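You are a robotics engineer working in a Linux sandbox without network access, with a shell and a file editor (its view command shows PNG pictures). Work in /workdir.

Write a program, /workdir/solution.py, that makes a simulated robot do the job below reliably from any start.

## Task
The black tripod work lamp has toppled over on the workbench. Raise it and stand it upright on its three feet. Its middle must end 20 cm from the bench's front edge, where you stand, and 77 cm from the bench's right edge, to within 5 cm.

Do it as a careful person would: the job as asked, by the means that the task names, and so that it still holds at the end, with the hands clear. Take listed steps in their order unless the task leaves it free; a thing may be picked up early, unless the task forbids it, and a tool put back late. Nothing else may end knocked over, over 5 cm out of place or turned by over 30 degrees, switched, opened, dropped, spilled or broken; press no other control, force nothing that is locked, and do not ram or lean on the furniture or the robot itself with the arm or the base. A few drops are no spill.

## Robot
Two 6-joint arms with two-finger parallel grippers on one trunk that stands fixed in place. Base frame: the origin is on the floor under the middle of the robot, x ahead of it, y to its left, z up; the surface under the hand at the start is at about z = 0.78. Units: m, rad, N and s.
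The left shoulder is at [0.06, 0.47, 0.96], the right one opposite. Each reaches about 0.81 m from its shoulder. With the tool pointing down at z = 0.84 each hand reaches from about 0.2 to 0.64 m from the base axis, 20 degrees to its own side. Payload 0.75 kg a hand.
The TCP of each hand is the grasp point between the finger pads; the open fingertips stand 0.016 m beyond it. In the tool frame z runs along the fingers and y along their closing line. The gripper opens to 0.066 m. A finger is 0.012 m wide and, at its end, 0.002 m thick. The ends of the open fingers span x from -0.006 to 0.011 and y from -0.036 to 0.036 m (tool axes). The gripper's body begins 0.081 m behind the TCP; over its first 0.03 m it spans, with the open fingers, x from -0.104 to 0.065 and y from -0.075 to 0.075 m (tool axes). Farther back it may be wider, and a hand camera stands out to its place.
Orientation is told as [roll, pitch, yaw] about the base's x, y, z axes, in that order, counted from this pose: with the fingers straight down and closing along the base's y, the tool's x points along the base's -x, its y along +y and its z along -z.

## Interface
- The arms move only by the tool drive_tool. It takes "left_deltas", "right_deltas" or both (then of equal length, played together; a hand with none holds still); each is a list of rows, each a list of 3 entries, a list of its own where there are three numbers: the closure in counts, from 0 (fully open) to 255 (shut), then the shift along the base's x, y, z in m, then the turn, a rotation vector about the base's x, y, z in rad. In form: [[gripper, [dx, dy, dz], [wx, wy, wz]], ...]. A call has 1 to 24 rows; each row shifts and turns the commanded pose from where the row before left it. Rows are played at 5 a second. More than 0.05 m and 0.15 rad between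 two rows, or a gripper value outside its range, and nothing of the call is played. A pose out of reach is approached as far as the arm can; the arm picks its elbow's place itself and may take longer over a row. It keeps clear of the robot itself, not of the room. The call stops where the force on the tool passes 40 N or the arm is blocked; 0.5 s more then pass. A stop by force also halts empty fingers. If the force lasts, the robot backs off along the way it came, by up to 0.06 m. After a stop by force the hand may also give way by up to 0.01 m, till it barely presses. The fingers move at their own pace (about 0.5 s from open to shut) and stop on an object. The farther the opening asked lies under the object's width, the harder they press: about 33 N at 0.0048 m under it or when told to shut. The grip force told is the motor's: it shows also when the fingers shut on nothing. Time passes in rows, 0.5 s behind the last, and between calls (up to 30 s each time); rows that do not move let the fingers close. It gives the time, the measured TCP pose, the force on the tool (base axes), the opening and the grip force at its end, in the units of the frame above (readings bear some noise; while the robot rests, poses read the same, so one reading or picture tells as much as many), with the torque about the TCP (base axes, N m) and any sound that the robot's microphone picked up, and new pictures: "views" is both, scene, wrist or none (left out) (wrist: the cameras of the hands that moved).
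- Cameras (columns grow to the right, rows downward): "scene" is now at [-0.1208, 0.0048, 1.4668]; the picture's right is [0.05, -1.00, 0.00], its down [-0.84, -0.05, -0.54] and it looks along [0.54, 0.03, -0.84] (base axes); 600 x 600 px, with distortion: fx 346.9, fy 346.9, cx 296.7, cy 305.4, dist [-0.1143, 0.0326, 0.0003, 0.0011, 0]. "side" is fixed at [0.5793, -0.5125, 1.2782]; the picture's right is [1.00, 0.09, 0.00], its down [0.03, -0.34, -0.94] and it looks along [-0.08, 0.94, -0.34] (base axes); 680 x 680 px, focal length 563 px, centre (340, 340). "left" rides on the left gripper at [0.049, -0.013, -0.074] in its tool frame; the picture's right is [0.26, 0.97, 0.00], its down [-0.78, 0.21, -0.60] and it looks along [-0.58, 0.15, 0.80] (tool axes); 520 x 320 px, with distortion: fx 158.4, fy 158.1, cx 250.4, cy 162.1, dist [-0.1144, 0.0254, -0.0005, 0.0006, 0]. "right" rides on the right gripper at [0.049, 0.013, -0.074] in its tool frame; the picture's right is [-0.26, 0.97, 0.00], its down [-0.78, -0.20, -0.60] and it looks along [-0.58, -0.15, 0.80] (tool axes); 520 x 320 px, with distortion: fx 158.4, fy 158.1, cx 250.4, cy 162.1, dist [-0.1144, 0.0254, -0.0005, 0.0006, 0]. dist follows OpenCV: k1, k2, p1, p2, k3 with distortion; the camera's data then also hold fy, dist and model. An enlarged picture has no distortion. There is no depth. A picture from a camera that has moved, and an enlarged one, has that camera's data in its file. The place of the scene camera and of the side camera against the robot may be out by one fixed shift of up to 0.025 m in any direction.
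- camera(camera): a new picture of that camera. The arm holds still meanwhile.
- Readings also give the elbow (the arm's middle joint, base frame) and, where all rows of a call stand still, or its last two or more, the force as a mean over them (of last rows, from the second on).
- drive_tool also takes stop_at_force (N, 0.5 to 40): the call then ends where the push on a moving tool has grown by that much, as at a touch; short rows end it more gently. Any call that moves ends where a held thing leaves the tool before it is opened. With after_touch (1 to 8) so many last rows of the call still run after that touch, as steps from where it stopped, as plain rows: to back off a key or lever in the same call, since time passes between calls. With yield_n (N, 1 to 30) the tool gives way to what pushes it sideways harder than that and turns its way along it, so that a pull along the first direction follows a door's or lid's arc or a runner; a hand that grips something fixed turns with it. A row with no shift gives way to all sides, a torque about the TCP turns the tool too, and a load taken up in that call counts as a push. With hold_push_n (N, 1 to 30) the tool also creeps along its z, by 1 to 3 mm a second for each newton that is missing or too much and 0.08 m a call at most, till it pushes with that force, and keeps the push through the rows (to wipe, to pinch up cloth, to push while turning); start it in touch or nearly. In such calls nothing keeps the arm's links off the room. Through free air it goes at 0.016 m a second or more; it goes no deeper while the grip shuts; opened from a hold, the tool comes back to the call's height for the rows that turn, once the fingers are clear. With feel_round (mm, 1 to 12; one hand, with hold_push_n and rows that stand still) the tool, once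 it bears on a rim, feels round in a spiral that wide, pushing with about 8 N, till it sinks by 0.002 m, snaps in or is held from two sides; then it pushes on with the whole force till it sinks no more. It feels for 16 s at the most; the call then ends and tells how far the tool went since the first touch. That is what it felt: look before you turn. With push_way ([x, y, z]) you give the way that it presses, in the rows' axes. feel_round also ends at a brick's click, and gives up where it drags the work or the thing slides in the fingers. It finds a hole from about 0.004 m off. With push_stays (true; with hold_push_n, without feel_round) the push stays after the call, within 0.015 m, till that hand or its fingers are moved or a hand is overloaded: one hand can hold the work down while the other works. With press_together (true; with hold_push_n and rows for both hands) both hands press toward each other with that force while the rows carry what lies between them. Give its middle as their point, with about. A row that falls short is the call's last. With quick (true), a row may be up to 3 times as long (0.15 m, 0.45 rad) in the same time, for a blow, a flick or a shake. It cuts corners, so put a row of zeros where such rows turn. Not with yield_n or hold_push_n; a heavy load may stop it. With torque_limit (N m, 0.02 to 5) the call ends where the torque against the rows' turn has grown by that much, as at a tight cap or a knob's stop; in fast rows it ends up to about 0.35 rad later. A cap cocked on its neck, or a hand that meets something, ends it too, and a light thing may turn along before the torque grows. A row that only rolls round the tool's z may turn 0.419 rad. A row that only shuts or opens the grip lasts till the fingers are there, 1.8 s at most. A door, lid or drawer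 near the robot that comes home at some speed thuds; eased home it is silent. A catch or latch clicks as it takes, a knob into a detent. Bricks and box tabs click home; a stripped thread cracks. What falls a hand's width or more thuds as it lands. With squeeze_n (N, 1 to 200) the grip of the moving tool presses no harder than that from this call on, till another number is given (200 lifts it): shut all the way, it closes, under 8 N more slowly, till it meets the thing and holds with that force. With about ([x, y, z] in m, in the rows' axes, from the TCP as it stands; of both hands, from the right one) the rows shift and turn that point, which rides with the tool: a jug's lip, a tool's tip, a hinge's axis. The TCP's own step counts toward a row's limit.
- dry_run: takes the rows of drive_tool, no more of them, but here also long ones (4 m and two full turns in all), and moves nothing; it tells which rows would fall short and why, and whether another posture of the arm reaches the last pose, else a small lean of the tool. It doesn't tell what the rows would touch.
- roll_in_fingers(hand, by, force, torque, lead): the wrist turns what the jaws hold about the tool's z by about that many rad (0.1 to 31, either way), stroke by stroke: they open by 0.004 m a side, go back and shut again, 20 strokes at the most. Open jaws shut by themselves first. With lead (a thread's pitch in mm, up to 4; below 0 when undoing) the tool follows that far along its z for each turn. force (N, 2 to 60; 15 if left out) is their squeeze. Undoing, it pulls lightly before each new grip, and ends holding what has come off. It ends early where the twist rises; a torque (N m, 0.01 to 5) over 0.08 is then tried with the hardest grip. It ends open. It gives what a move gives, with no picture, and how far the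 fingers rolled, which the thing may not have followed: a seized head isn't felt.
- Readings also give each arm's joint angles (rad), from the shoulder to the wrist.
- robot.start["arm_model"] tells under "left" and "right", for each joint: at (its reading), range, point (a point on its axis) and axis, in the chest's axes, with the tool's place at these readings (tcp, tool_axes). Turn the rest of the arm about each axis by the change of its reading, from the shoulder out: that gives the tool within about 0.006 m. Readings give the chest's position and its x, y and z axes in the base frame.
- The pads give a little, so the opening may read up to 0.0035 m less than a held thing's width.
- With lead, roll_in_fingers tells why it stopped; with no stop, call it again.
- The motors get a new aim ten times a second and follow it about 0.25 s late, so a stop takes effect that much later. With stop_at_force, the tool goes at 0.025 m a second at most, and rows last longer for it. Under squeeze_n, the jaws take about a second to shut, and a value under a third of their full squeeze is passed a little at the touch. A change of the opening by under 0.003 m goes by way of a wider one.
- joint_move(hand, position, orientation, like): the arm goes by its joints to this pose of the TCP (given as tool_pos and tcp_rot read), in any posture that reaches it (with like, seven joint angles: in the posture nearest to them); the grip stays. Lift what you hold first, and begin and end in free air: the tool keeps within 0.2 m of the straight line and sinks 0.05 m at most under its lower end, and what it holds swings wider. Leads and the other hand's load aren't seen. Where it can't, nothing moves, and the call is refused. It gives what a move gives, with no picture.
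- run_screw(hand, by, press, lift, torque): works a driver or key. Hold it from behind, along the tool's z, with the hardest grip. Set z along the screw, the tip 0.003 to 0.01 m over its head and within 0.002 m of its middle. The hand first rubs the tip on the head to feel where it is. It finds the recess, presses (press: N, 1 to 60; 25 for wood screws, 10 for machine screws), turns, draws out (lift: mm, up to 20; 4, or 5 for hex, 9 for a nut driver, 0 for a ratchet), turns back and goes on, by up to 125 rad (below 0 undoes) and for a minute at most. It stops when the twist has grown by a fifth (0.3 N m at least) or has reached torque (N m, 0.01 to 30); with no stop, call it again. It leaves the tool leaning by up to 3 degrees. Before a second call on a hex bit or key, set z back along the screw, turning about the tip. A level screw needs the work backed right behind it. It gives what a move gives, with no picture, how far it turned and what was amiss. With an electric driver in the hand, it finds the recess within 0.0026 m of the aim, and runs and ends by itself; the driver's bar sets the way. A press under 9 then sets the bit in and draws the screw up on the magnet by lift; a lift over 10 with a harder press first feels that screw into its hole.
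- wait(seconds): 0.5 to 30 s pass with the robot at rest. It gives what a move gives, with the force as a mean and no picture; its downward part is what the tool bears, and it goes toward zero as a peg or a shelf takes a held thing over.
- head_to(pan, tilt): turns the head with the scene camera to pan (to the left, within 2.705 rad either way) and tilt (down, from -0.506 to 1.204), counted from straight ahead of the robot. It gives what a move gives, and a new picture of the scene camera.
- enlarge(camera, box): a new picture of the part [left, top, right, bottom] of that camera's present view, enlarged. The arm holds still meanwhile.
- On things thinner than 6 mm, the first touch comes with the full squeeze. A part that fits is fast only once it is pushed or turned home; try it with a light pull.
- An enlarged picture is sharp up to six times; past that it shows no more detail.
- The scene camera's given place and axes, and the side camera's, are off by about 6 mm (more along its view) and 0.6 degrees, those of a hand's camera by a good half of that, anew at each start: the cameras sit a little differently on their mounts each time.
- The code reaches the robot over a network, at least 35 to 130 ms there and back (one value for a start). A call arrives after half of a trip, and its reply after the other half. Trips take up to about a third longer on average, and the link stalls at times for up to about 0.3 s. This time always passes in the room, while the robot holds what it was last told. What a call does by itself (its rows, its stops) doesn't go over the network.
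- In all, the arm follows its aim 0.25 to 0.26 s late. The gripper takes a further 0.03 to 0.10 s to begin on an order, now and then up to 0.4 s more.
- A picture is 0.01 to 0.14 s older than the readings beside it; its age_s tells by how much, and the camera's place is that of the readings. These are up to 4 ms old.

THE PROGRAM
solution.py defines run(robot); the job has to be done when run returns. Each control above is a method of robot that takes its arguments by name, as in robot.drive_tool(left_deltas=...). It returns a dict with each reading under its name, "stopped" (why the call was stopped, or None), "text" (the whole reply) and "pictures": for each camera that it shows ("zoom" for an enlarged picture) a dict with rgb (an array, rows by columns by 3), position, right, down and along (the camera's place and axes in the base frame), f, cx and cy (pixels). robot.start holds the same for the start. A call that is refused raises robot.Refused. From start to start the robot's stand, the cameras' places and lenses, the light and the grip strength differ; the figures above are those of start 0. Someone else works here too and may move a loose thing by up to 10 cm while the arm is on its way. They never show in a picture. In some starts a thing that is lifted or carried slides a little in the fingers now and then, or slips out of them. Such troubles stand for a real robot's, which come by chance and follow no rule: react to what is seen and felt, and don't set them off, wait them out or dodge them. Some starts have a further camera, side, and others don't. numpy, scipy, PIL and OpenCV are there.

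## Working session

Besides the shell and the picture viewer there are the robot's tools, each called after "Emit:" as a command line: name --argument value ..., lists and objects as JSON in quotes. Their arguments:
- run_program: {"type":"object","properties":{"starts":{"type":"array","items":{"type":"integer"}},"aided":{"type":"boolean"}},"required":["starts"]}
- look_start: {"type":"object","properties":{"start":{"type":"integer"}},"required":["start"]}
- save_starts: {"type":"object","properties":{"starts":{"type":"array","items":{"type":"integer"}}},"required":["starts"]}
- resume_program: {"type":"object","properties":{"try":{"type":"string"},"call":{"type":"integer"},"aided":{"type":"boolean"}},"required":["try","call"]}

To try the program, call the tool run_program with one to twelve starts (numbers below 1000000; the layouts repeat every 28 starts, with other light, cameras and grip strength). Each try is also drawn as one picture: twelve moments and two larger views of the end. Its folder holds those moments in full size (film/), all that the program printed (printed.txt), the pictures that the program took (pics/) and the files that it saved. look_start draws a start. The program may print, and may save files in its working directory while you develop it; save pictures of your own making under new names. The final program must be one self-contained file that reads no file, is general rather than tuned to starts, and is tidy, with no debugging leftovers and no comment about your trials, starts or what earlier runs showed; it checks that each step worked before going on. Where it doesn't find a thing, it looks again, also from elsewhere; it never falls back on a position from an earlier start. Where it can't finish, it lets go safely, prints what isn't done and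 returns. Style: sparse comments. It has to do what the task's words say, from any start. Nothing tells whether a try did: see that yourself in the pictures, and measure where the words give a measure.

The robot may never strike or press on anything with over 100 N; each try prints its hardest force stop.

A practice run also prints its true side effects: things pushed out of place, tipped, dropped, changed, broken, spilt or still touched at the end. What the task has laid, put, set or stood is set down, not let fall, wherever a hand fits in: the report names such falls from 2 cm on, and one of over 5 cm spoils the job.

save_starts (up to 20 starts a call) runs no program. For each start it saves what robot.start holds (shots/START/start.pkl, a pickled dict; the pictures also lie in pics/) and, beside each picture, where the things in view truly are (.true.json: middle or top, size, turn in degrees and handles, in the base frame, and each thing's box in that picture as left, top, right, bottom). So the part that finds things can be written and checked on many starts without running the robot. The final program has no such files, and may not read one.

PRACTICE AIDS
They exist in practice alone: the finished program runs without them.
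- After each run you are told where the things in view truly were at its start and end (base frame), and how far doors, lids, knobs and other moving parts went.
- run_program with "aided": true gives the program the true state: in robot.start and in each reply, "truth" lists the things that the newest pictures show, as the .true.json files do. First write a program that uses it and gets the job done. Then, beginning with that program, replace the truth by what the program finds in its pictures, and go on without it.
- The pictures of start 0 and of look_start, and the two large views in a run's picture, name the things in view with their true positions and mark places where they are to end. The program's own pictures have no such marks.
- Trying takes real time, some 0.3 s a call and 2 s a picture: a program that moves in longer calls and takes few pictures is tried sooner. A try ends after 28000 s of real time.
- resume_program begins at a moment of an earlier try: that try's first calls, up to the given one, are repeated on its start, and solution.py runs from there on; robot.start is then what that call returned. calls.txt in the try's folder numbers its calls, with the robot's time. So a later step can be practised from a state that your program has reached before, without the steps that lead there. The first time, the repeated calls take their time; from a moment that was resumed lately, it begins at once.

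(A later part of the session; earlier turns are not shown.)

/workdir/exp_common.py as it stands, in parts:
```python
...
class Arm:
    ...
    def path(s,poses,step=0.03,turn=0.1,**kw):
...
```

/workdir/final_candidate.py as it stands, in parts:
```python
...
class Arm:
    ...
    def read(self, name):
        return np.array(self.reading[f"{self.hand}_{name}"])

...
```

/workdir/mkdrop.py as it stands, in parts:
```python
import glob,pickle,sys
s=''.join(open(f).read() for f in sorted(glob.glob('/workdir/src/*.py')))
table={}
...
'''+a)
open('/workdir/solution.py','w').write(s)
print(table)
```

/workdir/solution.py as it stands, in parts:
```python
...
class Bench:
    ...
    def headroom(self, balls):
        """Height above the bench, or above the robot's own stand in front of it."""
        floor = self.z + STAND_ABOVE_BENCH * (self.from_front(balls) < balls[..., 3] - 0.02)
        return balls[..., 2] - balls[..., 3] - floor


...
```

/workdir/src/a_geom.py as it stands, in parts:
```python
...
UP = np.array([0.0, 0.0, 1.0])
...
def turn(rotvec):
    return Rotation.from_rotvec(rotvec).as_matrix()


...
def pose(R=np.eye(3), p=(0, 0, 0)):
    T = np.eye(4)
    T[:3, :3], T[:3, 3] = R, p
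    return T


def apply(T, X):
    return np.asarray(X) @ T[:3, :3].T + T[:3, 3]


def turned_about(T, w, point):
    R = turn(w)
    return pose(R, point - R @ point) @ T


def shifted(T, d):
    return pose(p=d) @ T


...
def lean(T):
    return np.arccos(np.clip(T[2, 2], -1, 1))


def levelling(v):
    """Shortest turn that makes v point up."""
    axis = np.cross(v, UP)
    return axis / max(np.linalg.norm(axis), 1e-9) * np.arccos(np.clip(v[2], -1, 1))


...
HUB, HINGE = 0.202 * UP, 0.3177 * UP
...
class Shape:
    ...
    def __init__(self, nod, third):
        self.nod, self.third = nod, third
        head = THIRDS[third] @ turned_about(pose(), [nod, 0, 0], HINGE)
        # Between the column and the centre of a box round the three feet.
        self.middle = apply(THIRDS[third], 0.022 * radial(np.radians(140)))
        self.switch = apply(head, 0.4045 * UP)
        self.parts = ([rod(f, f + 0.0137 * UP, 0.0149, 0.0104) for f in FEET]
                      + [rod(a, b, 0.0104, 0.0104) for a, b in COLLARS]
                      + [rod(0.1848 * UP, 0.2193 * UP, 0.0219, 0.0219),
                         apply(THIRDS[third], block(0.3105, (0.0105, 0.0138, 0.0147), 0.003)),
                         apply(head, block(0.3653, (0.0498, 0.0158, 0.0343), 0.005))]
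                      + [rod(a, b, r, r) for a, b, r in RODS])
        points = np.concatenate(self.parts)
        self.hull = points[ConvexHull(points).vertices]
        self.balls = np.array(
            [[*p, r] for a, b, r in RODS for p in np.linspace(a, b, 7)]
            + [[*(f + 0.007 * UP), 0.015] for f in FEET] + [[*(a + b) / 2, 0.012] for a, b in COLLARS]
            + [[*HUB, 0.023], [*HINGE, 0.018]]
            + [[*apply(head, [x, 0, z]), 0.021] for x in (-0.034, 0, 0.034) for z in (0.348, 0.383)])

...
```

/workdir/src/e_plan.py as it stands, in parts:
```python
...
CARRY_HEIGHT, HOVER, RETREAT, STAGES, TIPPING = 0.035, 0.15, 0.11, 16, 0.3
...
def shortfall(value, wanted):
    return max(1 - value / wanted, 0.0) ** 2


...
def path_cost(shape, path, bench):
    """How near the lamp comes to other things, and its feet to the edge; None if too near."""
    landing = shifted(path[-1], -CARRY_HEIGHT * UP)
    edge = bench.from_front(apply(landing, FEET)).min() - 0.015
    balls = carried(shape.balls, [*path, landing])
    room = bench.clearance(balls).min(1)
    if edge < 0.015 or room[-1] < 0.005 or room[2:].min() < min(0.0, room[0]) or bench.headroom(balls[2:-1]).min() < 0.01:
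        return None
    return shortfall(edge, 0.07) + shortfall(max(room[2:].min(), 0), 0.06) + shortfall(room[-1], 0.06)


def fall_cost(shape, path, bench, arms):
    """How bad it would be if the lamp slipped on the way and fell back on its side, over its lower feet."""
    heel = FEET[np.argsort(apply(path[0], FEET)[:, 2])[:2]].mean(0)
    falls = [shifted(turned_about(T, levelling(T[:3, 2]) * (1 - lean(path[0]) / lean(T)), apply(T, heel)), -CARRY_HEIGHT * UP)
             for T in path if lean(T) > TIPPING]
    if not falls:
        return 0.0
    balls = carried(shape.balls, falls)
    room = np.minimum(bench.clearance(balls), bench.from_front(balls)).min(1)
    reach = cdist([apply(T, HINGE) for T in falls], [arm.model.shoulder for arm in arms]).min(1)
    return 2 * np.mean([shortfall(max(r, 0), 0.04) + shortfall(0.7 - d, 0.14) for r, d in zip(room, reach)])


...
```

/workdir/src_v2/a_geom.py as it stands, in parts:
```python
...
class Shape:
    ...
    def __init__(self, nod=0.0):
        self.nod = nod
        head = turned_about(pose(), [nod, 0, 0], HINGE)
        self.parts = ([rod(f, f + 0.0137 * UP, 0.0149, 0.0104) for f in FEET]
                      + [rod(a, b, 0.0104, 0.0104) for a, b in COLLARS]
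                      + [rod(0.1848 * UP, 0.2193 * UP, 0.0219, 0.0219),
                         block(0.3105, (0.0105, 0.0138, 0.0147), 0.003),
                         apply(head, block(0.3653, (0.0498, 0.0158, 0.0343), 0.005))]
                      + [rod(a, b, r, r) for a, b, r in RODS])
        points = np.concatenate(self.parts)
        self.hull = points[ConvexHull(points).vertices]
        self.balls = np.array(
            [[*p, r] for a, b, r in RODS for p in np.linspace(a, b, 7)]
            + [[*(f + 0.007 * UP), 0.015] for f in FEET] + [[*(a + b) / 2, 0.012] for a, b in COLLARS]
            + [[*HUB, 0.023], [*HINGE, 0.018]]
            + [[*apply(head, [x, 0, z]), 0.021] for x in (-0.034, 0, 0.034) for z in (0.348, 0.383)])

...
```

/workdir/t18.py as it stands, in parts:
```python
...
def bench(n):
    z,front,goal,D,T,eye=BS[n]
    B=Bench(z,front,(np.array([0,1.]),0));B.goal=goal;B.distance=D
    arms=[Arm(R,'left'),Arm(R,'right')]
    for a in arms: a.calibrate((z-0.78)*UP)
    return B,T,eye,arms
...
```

```bash
cd /workdir && sed -n 700,1030p final_candidate.py
```

```text
        return None
    way_out = gap(model.forward(between(q[-1], model.inverse([arm.park])[0]))[1], carried(shape.balls, landing))
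    return (2 * shortfall(margin, 0.5) + shortfall(above, 0.04) + shortfall(beside, 0.05) + shortfall(forearm, 0.04)
            + 0.5 * shortfall(max(way_out, 0), 0.07) + 0.4 * np.abs(np.diff(q, axis=0)).max()
            + 0.15 * hidden(apply(landing, FEET), eye, balls[-2]) ** 2)


def best_plan(arms, shape, lamp, bench, place, lift, eye, failures):
    """The arm, grasp and way up with the most room in the joints and on the bench, or None."""
    paths = []
    for timing, yaw in product(TIMINGS, np.radians(np.arange(-180, 180, 10))):
        path = raising_path(shape, lamp, bench, place, yaw, timing, lift)
        cost = path_cost(shape, path, bench)
        if cost is not None:
            paths.append((cost + fall_cost(shape, path, bench, arms) + 0.05 * abs(yaw), path))
    paths.sort(key=lambda p: p[0])
    best, least = None, np.inf
    for arm, (number, (G, awkward)) in product(arms, enumerate(grasps(shape))):
        if arm.model.margin(arm.model.inverse([backed(lamp @ G, d) for d in (HOVER, HOVER / 2, 0)])) < 0.05:
            continue
        name = arm.hand, number
        for cost, path in paths:
            cost += awkward + 0.5 * max(failures[name] - 1, 0)
            if cost > least:
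                break
            extra = arm_cost(arm, shape, lamp, G, path, bench, eye)
            if extra is not None and cost + extra < least:
                best, least = Plan(arm, name, G, path), cost + extra
    return best


def free_way(arm, target, bench, lamp_balls):
    """Tool poses to `target`, straight in joint space or by way of postures that give more room."""
    model, there = arm.model, arm.model.inverse([target])
    if there is None:
        raise Trouble("a pose is out of reach")

    def rate(vias):
        corners = [arm.joints, *vias, there[0]]
        tools, balls = model.forward(np.concatenate([between(a, b) for a, b in zip(corners, corners[1:])]))
        room = np.minimum(bench.headroom(balls), bench.clearance(balls)).min(1)
        room = np.minimum(room, [gap(b, lamp_balls) for b in balls])
        return 0.01 * len(tools) + sum(shortfall(r, 0.1) for r in room) + 30 * shortfall(room.min(), 0.06), room.min(), tools

    vias, random = np.linspace(arm.joints, there[0], 4)[1:3], np.random.default_rng(0)
    cost, room, tools = rate(vias)
    for spread in np.linspace(0.5, 0.05, 300 if room < 0.08 else 0):
        trial = vias + random.normal(size=vias.shape) * spread * (random.random(vias.shape) < 0.5)
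        if model.margin(trial) > 0.1 and (rated := rate(trial))[0] < cost:
            vias, (cost, room, tools) = trial, rated
    return tools
# ---------------------------------------------------------------- the job

GOOD_ENOUGH, TOLERANCE, ATTEMPTS = 0.018, 0.05, 10
HEAD_POSES = [(0.0, 0.85), (-0.3, 0.85), (0.3, 0.85), (0.0, 1.1)]


class Job:
    def __init__(self, robot):
        self.robot = robot
        self.arms = [Arm(robot, "left"), Arm(robot, "right")]
        self.shape, self.evidence = SHAPES[0], np.zeros(len(SHAPES))
        self.lamp = self.bench = self.view = None
        self.held = self.fingers = self.way_out = None

    # -- looking

    def turn_head(self, pan, tilt):
        self.view = Picture(ask(self.robot, "head_to", pan=pan, tilt=tilt)["pictures"]["scene"])

    def enlarged(self, T, margin=0.05):
        """A new, enlarged scene picture of the lamp at T."""
        X = apply(T, self.shape.hull)
        uv, size = self.view.project(X), np.array([self.view.width, self.view.height])
        half = min(np.ptp(uv, axis=0).max() / 2 + margin * self.view.scale(X).max(), size.min() / 2)
        centre = np.clip((uv.min(0) + uv.max(0)) / 2, half, size - half)
        box = [int(v) for v in np.r_[centre - half, centre + half]]
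        return Picture(ask(self.robot, "enlarge", camera="scene", box=box)["pictures"]["zoom"])

    def match(self, pic, guess, doubt, pivot, needed):
        """The lamp's pose near the guess, or None; adds what the picture shows of the head to the evidence."""
        turned = [(s, 1) for s in SHAPES if s.nod == self.shape.nod and s is not self.shape]
        best = guess, -np.inf
        for shape, spread in [(self.shape, 1), (self.shape, 2.5), *turned]:
            guesses = [guess, *nearby_guesses(pic, shape, guess, np.multiply(doubt, spread), pivot)]
            best = max(best, best_fit(pic, shape, guesses, doubt), key=lambda fit: fit[1])
            if best[1] > 1.3 * needed:
                break
        evidence = 0.85 * self.evidence + [agreement(pic, s, best[0])[-3:].sum() for s in SHAPES]
        shape = SHAPES[np.argmax(evidence + [0.2 * (s is self.shape) for s in SHAPES])]
        T, score = best_fit(pic, shape, [best[0]], doubt)
        if score < needed:
            return None
        self.shape, self.evidence = shape, evidence
        return T

    def confirm(self, guess, needed=3.5, doubt=(0.06, 0.01)):
        """Whether the head's camera shows the lamp near the guess; if so, its pose is kept."""
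        T = self.match(self.enlarged(guess), guess, doubt, apply(guess, HUB), needed)
        self.lamp = self.lamp if T is None else T
        return T is not None

    def search(self, pic, doubt=(0.06, 0.01)):
        """Whether the resting lamp is found anywhere in the picture."""
        z, best = self.bench.z if self.bench else BENCH_Z, (None, None, -np.inf)
        for shape in dict.fromkeys([self.shape, *SHAPES[::15]]):
            best = max(best, (shape, *best_fit(pic, shape, resting_guesses(pic, shape, z))), key=lambda b: b[2])
            if best[2] > 4.5:
                break
        shape, T, score = best
        if score < 1.5:
            return False
        alike = [T @ third for third in THIRDS if self.lamp is not None and difference(T @ third, self.lamp)[1] < 0.3]
        if not alike:
            self.shape, self.evidence = shape, np.zeros(len(SHAPES))
        return self.confirm(alike[0] if alike else T, doubt=doubt)

    def look(self, head=HEAD_POSES[0]):
        self.turn_head(*head)
        return self.search(self.view)

    def find_lamp(self):
        """With the arms parked: by the head's camera, else from above by the hands' cameras."""
        if any(self.look(head) for head in HEAD_POSES):
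            return
        self.turn_head(*HEAD_POSES[0])
        for arm, inward in product(self.arms, (0.4, 0.9)):
            way = arm.way_to_lookout(inward)
            arm.follow(way)
            pic = arm.picture()
            arm.follow([*way[::-1], arm.park])
            if self.search(pic, doubt=(0.1, 0.025)):
                return
        raise Trouble("the lamp is nowhere to be seen")

    def measure_bench(self):
        z, front, right = self.shape.lowest(self.lamp), None, None
        for head in HEAD_POSES:
            self.turn_head(*head)
            top = top_mask(self.view, self.shape, self.lamp)
            front = front or find_edge(self.view, top, z, radial(0), (0.05, 0.6), (-0.5, 0.7))
            right = right or find_edge(self.view, top, z, radial(np.pi / 2), (-1.0, -0.2), (-1.1, -0.25))
            if front and right:
                self.bench = Bench(z, front, right)
                for arm in self.arms:
                    arm.calibrate((z - BENCH_Z) * UP)
                return
        raise Trouble("the bench's edges are not to be seen")

    def miss(self):
        """How far the lamp stands from its place; infinite unless it is on its three feet."""
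        feet = apply(self.lamp, FEET)[:, 2] - self.bench.z
        if lean(self.lamp) > 0.06 or np.abs(feet).max() > 0.015:
            return np.inf
        return np.linalg.norm(apply(self.lamp, self.shape.middle)[:2] - self.bench.goal)

    def plan(self, failures):
        """A way to the lamp's place; failing that, to stand it up nearby and take a new grip."""
        self.bench.survey(self.view, top_mask(self.view, self.shape, self.lamp))
        places = [self.bench.goal]
        if self.miss() > TOLERANCE:
            here = apply(self.lamp, HUB)[:2]
            places += [(here + self.bench.goal) / 2 + 0.06 * radial(a)[:2] for a in np.arange(4) * np.pi / 2]
        for place, lift in product(places, LIFTS):
            plan = best_plan(self.arms, self.shape, self.lamp, self.bench, place, lift, self.view.position, failures)
            if plan:
                return plan
        return None

    # -- moving

    def travel(self, arm, target):
        arm.follow(free_way(arm, target, self.bench, carried(self.shape.balls, self.lamp)), 0.04, 0.14)

    def check_unmoved(self):
        before = self.lamp
        found = self.confirm(before, 2.5)
        distance, angle = difference(self.lamp, before, HUB)
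        if not found or distance > 0.02 or angle > 0.15:
            raise Trouble("the lamp is no longer where it was")

    def take_hold(self, arm, G):
        """Closes in on the hub under the hand camera's guidance, and grips it."""
        self.travel(arm, backed(self.lamp @ G, HOVER))
        self.check_unmoved()
        lamp, doubt, self.way_out = self.lamp, (0.1, 0.018), arm.tool
        for distance in (0.09, 0.045, 0.015, 0, 0, 0, None):
            pic, far = arm.picture(), distance in (0.09, 0.045)
            T = self.match(pic, lamp, doubt, pic.position, 1.6 if far else 1.1)
            if T is not None:
                lamp, doubt = T, (0.02, 0.005)
            elif far:
                raise Trouble("the hand's camera does not show the lamp where it was")
            else:
                self.check_unmoved()
            if difference(arm.tool, lamp @ G)[0] < (0.008 if distance is None else 0.004):
                break
            if distance is None:
                raise Trouble("the hand did not get to the hub")
            arm.follow([backed(lamp @ G, distance)], 0.012, 0.05)
        arm.set_grip(255)
        if abs(arm.read("grip_width") - 0.04) > 0.006:
            raise Trouble("the fingers did not close on the hub")
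        self.check_unmoved()
        arm.calibrate(apply(self.lamp, G[:3, 3]) - arm.tool[:3, 3])
        self.held = np.linalg.inv(arm.tool) @ self.lamp
        self.fingers = (self.held @ G)[:3, 2]

    def observe(self, arm):
        """Follows the held lamp with the head's camera; it may slide or swing in the fingers."""
        if not arm.holding:
            raise Trouble("the lamp slipped out of the fingers")
        self.lamp = arm.tool @ self.held
        seen = self.confirm(self.lamp, 2.2)
        self.held = np.linalg.inv(arm.tool) @ self.lamp
        return seen

    def carry(self, arm, poses):
        tools = np.asarray(poses) @ np.linalg.inv(self.held)
        if arm.model.margin(arm.model.inverse([arm.tool, *tools])) < -0.1:
            raise Trouble("the arm cannot follow the way with this grip")
        arm.follow(tools, 0.015, 0.07)
        self.observe(arm)

    def height(self, T):
        return self.shape.lowest(T) - self.bench.z

    def stage(self, path):
        """How far along the path the lamp has come."""
        return np.argmin([distance + angle for distance, angle in (difference(self.lamp, T, HUB) for T in path)])

    def lower(self, arm):
        """Down in small steps till the bench bears the lamp."""
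        arm.nudge(-max(self.height(self.lamp) - 0.008, 0.004) * UP, 0.006)
        step, stalled = 0.007, 0
        for _ in range(20):
            before = arm.tool[2, 3]
            arm.nudge(-step * UP, step / 2)
            stalled = stalled + 1 if before - arm.tool[2, 3] < 0.4 * step else 0
            push = arm.read("force")[2]
            if push > 24 or (stalled >= 2 and push > 10):
                arm.relax()
                return
        raise Trouble("the lamp did not touch down")

    def stand_up(self, arm, path):
        for _ in range(6):
            self.carry(arm, [shifted(self.lamp, (self.height(path[0]) + 0.005 - self.height(self.lamp)) * UP)])
            if self.height(self.lamp) > self.height(path[0]) - 0.015:
                break
        else:
            raise Trouble("the lamp does not come off the bench")
        for first in range(self.stage(path) + 1, len(path), 4):
            self.carry(arm, path[first:first + 4])
        above = shifted(path[-1], -0.01 * UP)
        for _ in range(3):
            for _ in range(4):
                self.carry(arm, [above])
                if lean(self.lamp) < 0.035 and np.linalg.norm(apply(self.lamp, HUB)[:2] - apply(above, HUB)[:2]) < 0.007:
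                    break
            self.lower(arm)
            if self.observe(arm) and lean(self.lamp) < 0.07 and self.height(self.lamp) < 0.008:
                return
        raise Trouble("the lamp does not come to stand level")

    def put_back(self, arm, path):
        """After a mishap: sets the lamp on its feet if it is all but upright, else lays it where it lay."""
        with suppress(Trouble):
            self.observe(arm)
            if lean(self.lamp) > 0.2:
                self.carry(arm, path[self.stage(path)::-1])
        with suppress(Trouble):
            if arm.holding:
                self.lower(arm)

    def withdraw(self, arm):
        if self.held is not None:
            self.way_out = drawn_away(arm.tool, arm.tool[:3, :3] @ self.fingers, (arm.tool @ self.held)[:3, 2])
        with suppress(Trouble):
            if arm.grip:
                arm.relax()
        with suppress(Trouble):
            if arm.grip:
                arm.set_grip(0)
            if self.way_out is not None:
                arm.follow([self.way_out], 0.012)
        self.held = self.way_out = None
        for _ in range(3):
            if not self.confirm(self.lamp):
                self.look()
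            with suppress(Trouble):
                return self.travel(arm, arm.park)
        raise Trouble(f"the {arm.hand} arm cannot get clear")

    def work(self):
        for arm in self.arms:
            for _ in range(3):
                with suppress(Trouble):
                    arm.follow([arm.park], 0.04)
                    break
        self.find_lamp()
        self.measure_bench()
        failures = Counter()
        for _ in range(ATTEMPTS):
            plan = self.miss() > GOOD_ENOUGH and self.plan(failures)
            if not plan:
                break
            try:
                self.take_hold(plan.arm, plan.grasp)
                self.stand_up(plan.arm, plan.path)
            except Trouble as trouble:
                print(f"Trying again: {trouble}.")
                failures[plan.name] += 1
                if self.held is not None and plan.arm.holding:
                    self.put_back(plan.arm, plan.path)
            self.withdraw(plan.arm)
            self.find_lamp()
        if self.miss() > TOLERANCE:
            raise Trouble("the lamp does not stand at its place")


def run(robot):
    job = Job(robot)
    try:
        job.work()
        print(f"Done: the lamp stands {100 * job.miss():.1f} cm from its place.")
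    except Trouble as trouble:
        print(f"Not done: {trouble}.")
```

```bash
cd /workdir && rm final_candidate.py && tail -c 200 src/e_plan.py | cat -A | tail -4; grep -n '# DEV' src/*.py | head -40
cat > build.sh <<'EOF'
#!/bin/bash
cd /workdir
python3 - <<'PY'
import glob,re
parts=[]
for f in sorted(glob.glob('src/*.py')):
    parts.append(''.join(l for l in open(f) if '# DEV' not in l).strip('\n'))
s='\n\n\n'.join(parts)+'\n'
s=re.sub(r'\n{4,}','\n\n\n',s)
open('solution.py','w').write(s)
PY
EOF
chmod +x build.sh && ./build.sh && python3 -c "import solution" && python3 - <<'EOF'
import ast,re,collections
src=open('/workdir/solution.py').read()
t=ast.parse(src)
words=collections.Counter(re.findall(r'[A-Za-z_]\w*',src))
for n in ast.walk(t):
    if isinstance(n,(ast.FunctionDef,ast.ClassDef)) and words[n.name]<2: print('unused def',n.name)
    if isinstance(n,ast.alias) and words[(n.asname or n.name).split('.')[0]]<2: print('unused import',n.name)
for n in t.body:
    if isinstance(n,ast.Assign):
        for x in ast.walk(n.targets[0]):
            if isinstance(x,ast.Name) and words[x.id]<2: print('unused const',x.id)
for f in ast.walk(t):
    if isinstance(f,ast.FunctionDef):
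        st={x.id for x in ast.walk(f) if isinstance(x,ast.Name) and isinstance(x.ctx,ast.Store)}|{a.arg for a in f.args.args}
        ld={x.id for x in ast.walk(f) if isinstance(x,ast.Name) and isinstance(x.ctx,ast.Load)}
        u=st-ld-{'_','self'}
        if u: print(f.name,'unused',u)
at_store={x.attr for x in ast.walk(t) if isinstance(x,ast.Attribute) and isinstance(x.ctx,ast.Store)}
at_load={x.attr for x in ast.walk(t) if isinstance(x,ast.Attribute) and isinstance(x.ctx,ast.Load)}
print('attrs never read',at_store-at_load)
print('longest',max(map(len,src.splitlines())),[i+1 for i,l in enumerate(src.splitlines()) if len(l)>120])
print(re.findall(r'open\(|truth|DEV|log\(',src))
EOF
```

```text
el.margin(trial) > 0.1 and (rated := rate(trial))[0] < cost:$
            vias, (cost, room, tools) = trial, rated$
    note("  way", len(tools), round(room, 3), round(cost, 2))  # DEV$
    return tools$
src/d_arm.py:113:            self.log()  # DEV
src/d_arm.py:115:                note(repr(self.reading["text"][:150] + " ... " + self.reading["text"][-300:]))  # DEV
src/d_arm.py:127:        self.aim = last  # DEV
src/d_arm.py:131:            note(repr(self.reading["text"][:150] + " ... " + self.reading["text"][-300:]))  # DEV
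src/d_arm.py:143:        self.aim = self.tool  # DEV
src/d_arm.py:145:    def log(self):  # DEV
src/d_arm.py:146:        T = self.tool  # DEV
src/d_arm.py:147:        note("  t", self.reading["time"], self.hand[0], T[:3, 3].round(3), "err", ((T - self.aim)[:3, 3] * 1000).round(), np.degrees(rotvec(T[:3, :3] @ self.aim[:3, :3].T)).round(), "lead", ((self.command - T)[:3, 3] * 1000).round(), np.degrees(rotvec(self.command[:3, :3] @ T[:3, :3].T)).round(), "F", self.read("force").round(), "w", self.read("grip_width"), "q", self.joints.round(1), self.reading["stopped"] or "")  # DEV
src/d_arm.py:148:def truth(reading):  # DEV
src/d_arm.py:149:    for t in reading.get("truth", []):  # DEV
src/d_arm.py:150:        if t["name"] == "tripod work lamp":  # DEV
src/d_arm.py:151:            note("   truth", {k: v for k, v in t.items() if k not in ("name", "box", "boxes", "size")})  # DEV
src/d_arm.py:152:def note(*a):  # DEV
src/d_arm.py:153:    with open("log.txt", "a") as f:  # DEV
src/d_arm.py:154:        print(*a, file=f)  # DEV
src/e_plan.py:126:    best_plan.least = least  # DEV
src/e_plan.py:149:    note("  way", len(tools), round(room, 3), round(cost, 2))  # DEV
src/f_job.py:27:        reply = ask(self.robot, "enlarge", camera="scene", box=box); truth(reply); return Picture(reply["pictures"]["zoom"])  # DEV
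src/f_job.py:42:        note("look" if pic.width == pic.height else " wrist", agreement(pic, shape, T).round(1), round(score, 1), "hub", apply(T, HUB).round(3), "d", ((apply(T, HUB) - apply(guess, HUB)) * 1000).round(), np.degrees(rotvec(T[:3, :3] @ guess[:3, :3].T)).round(), "lean", np.degrees(lean(T)).round(1), "head", np.degrees(shape.nod).round(), shape.third, evidence.reshape(-1, 3).max(0).round(1), "low", round(shape.lowest(T) - (self.bench.z if self.bench else 0), 3))  # DEV
src/f_job.py:62:        note("search", round(score, 1), apply(T, HUB).round(3), np.degrees(lean(T)).round())  # DEV
src/f_job.py:97:                note("bench", z, front, right, self.bench.goal)  # DEV
src/f_job.py:120:                note("plan", plan.name, place.round(3), lift, (self.lamp @ plan.grasp)[:3, 2].round(2), plan.grasp[2, 0], (plan.path[-1] @ plan.grasp)[:3, 2].round(2), apply(plan.path[-1], FEET)[:, :2].round(2).tolist())  # DEV
src/f_job.py:150:            note("   off", ((np.linalg.inv(arm.tool) @ lamp @ G)[:3, 3] * 1000).round(), np.degrees(rotvec((np.linalg.inv(arm.tool) @ lamp @ G)[:3, :3])).round())  # DEV
src/f_job.py:161:        note(" shift", arm.shift.round(4))  # DEV
src/f_job.py:261:            note("miss", self.miss())  # DEV
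src/f_job.py:270:                note("TROUBLE", trouble)  # DEV
unused def run
attrs never read {'third'}
longest 126 [654, 662, 742, 960]
['log(']
```

```bash
cd /workdir && for n in 654 662 742 960; do sed -n ${n}p solution.py; done; awk 'length>120{print FILENAME": "FNR": "$0}' solution.py
python3 - <<'EOF'
import re
def sub(f,a,b):
    s=open(f).read(); assert s.count(a)==1,(f,a,s.count(a)); open(f,'w').write(s.replace(a,b))
sub('src/a_geom.py',"        self.nod, self.third = nod, third\n","        self.nod = nod\n        self.third = third  # DEV\n")
sub('src/e_plan.py',"""    if edge < 0.015 or room[-1] < 0.005 or room[2:].min() < min(0.0, room[0]) or bench.headroom(balls[2:-1]).min() < 0.01:
""","""    above = bench.headroom(balls[2:-1]).min()
    if edge < 0.015 or room[-1] < 0.005 or room[2:].min() < min(0.0, room[0]) or above < 0.01:
""")
sub('src/e_plan.py',"""    falls = [shifted(turned_about(T, levelling(T[:3, 2]) * (1 - lean(path[0]) / lean(T)), apply(T, heel)), -CARRY_HEIGHT * UP)
             for T in path if lean(T) > TIPPING]
""","""    falls = [turned_about(T, levelling(T[:3, 2]) * (1 - lean(path[0]) / lean(T)), apply(T, heel))
             for T in shifted(path, -CARRY_HEIGHT * UP) if lean(T) > TIPPING]
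""")
sub('src/e_plan.py',"""        return 0.01 * len(tools) + sum(shortfall(r, 0.1) for r in room) + 30 * shortfall(room.min(), 0.06), room.min(), tools
""","""        cost = 0.01 * len(tools) + sum(shortfall(r, 0.1) for r in room) + 30 * shortfall(room.min(), 0.06)
        return cost, room.min(), tools
""")
sub('src/f_job.py',"""                if lean(self.lamp) < 0.035 and np.linalg.norm(apply(self.lamp, HUB)[:2] - apply(above, HUB)[:2]) < 0.007:
""","""                aside = np.linalg.norm(apply(self.lamp, HUB)[:2] - apply(above, HUB)[:2])
                if lean(self.lamp) < 0.035 and aside < 0.007:
""")
EOF
./build.sh && python3 -c "import solution" && awk 'length>120{print FILENAME": "FNR": "$0}' solution.py; python3 - <<'EOF'
import sys; sys.path.insert(0,'/workdir')
import numpy as np, solution as S
p=np.array([S.pose(S.turn([0.3*i,0.1,0.2]),[0.1*i,0,1]) for i in range(4)])
print(np.allclose(S.shifted(p,-0.035*S.UP),[S.shifted(T,-0.035*S.UP) for T in p]))
EOF
cp solution.py final_v1.py; md5sum solution.py
```

```text
    if edge < 0.015 or room[-1] < 0.005 or room[2:].min() < min(0.0, room[0]) or bench.headroom(balls[2:-1]).min() < 0.01:
    falls = [shifted(turned_about(T, levelling(T[:3, 2]) * (1 - lean(path[0]) / lean(T)), apply(T, heel)), -CARRY_HEIGHT * UP)
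        return 0.01 * len(tools) + sum(shortfall(r, 0.1) for r in room) + 30 * shortfall(room.min(), 0.06), room.min(), tools
                if lean(self.lamp) < 0.035 and np.linalg.norm(apply(self.lamp, HUB)[:2] - apply(above, HUB)[:2]) < 0.007:
solution.py: 654:     if edge < 0.015 or room[-1] < 0.005 or room[2:].min() < min(0.0, room[0]) or bench.headroom(balls[2:-1]).min() < 0.01:
solution.py: 662:     falls = [shifted(turned_about(T, levelling(T[:3, 2]) * (1 - lean(path[0]) / lean(T)), apply(T, heel)), -CARRY_HEIGHT * UP)
solution.py: 742:         return 0.01 * len(tools) + sum(shortfall(r, 0.1) for r in room) + 30 * shortfall(room.min(), 0.06), room.min(), tools
solution.py: 960:                 if lean(self.lamp) < 0.035 and np.linalg.norm(apply(self.lamp, HUB)[:2] - apply(above, HUB)[:2]) < 0.007:
True
55d70964251a5b2dfc41fc86236011cb  solution.py
```

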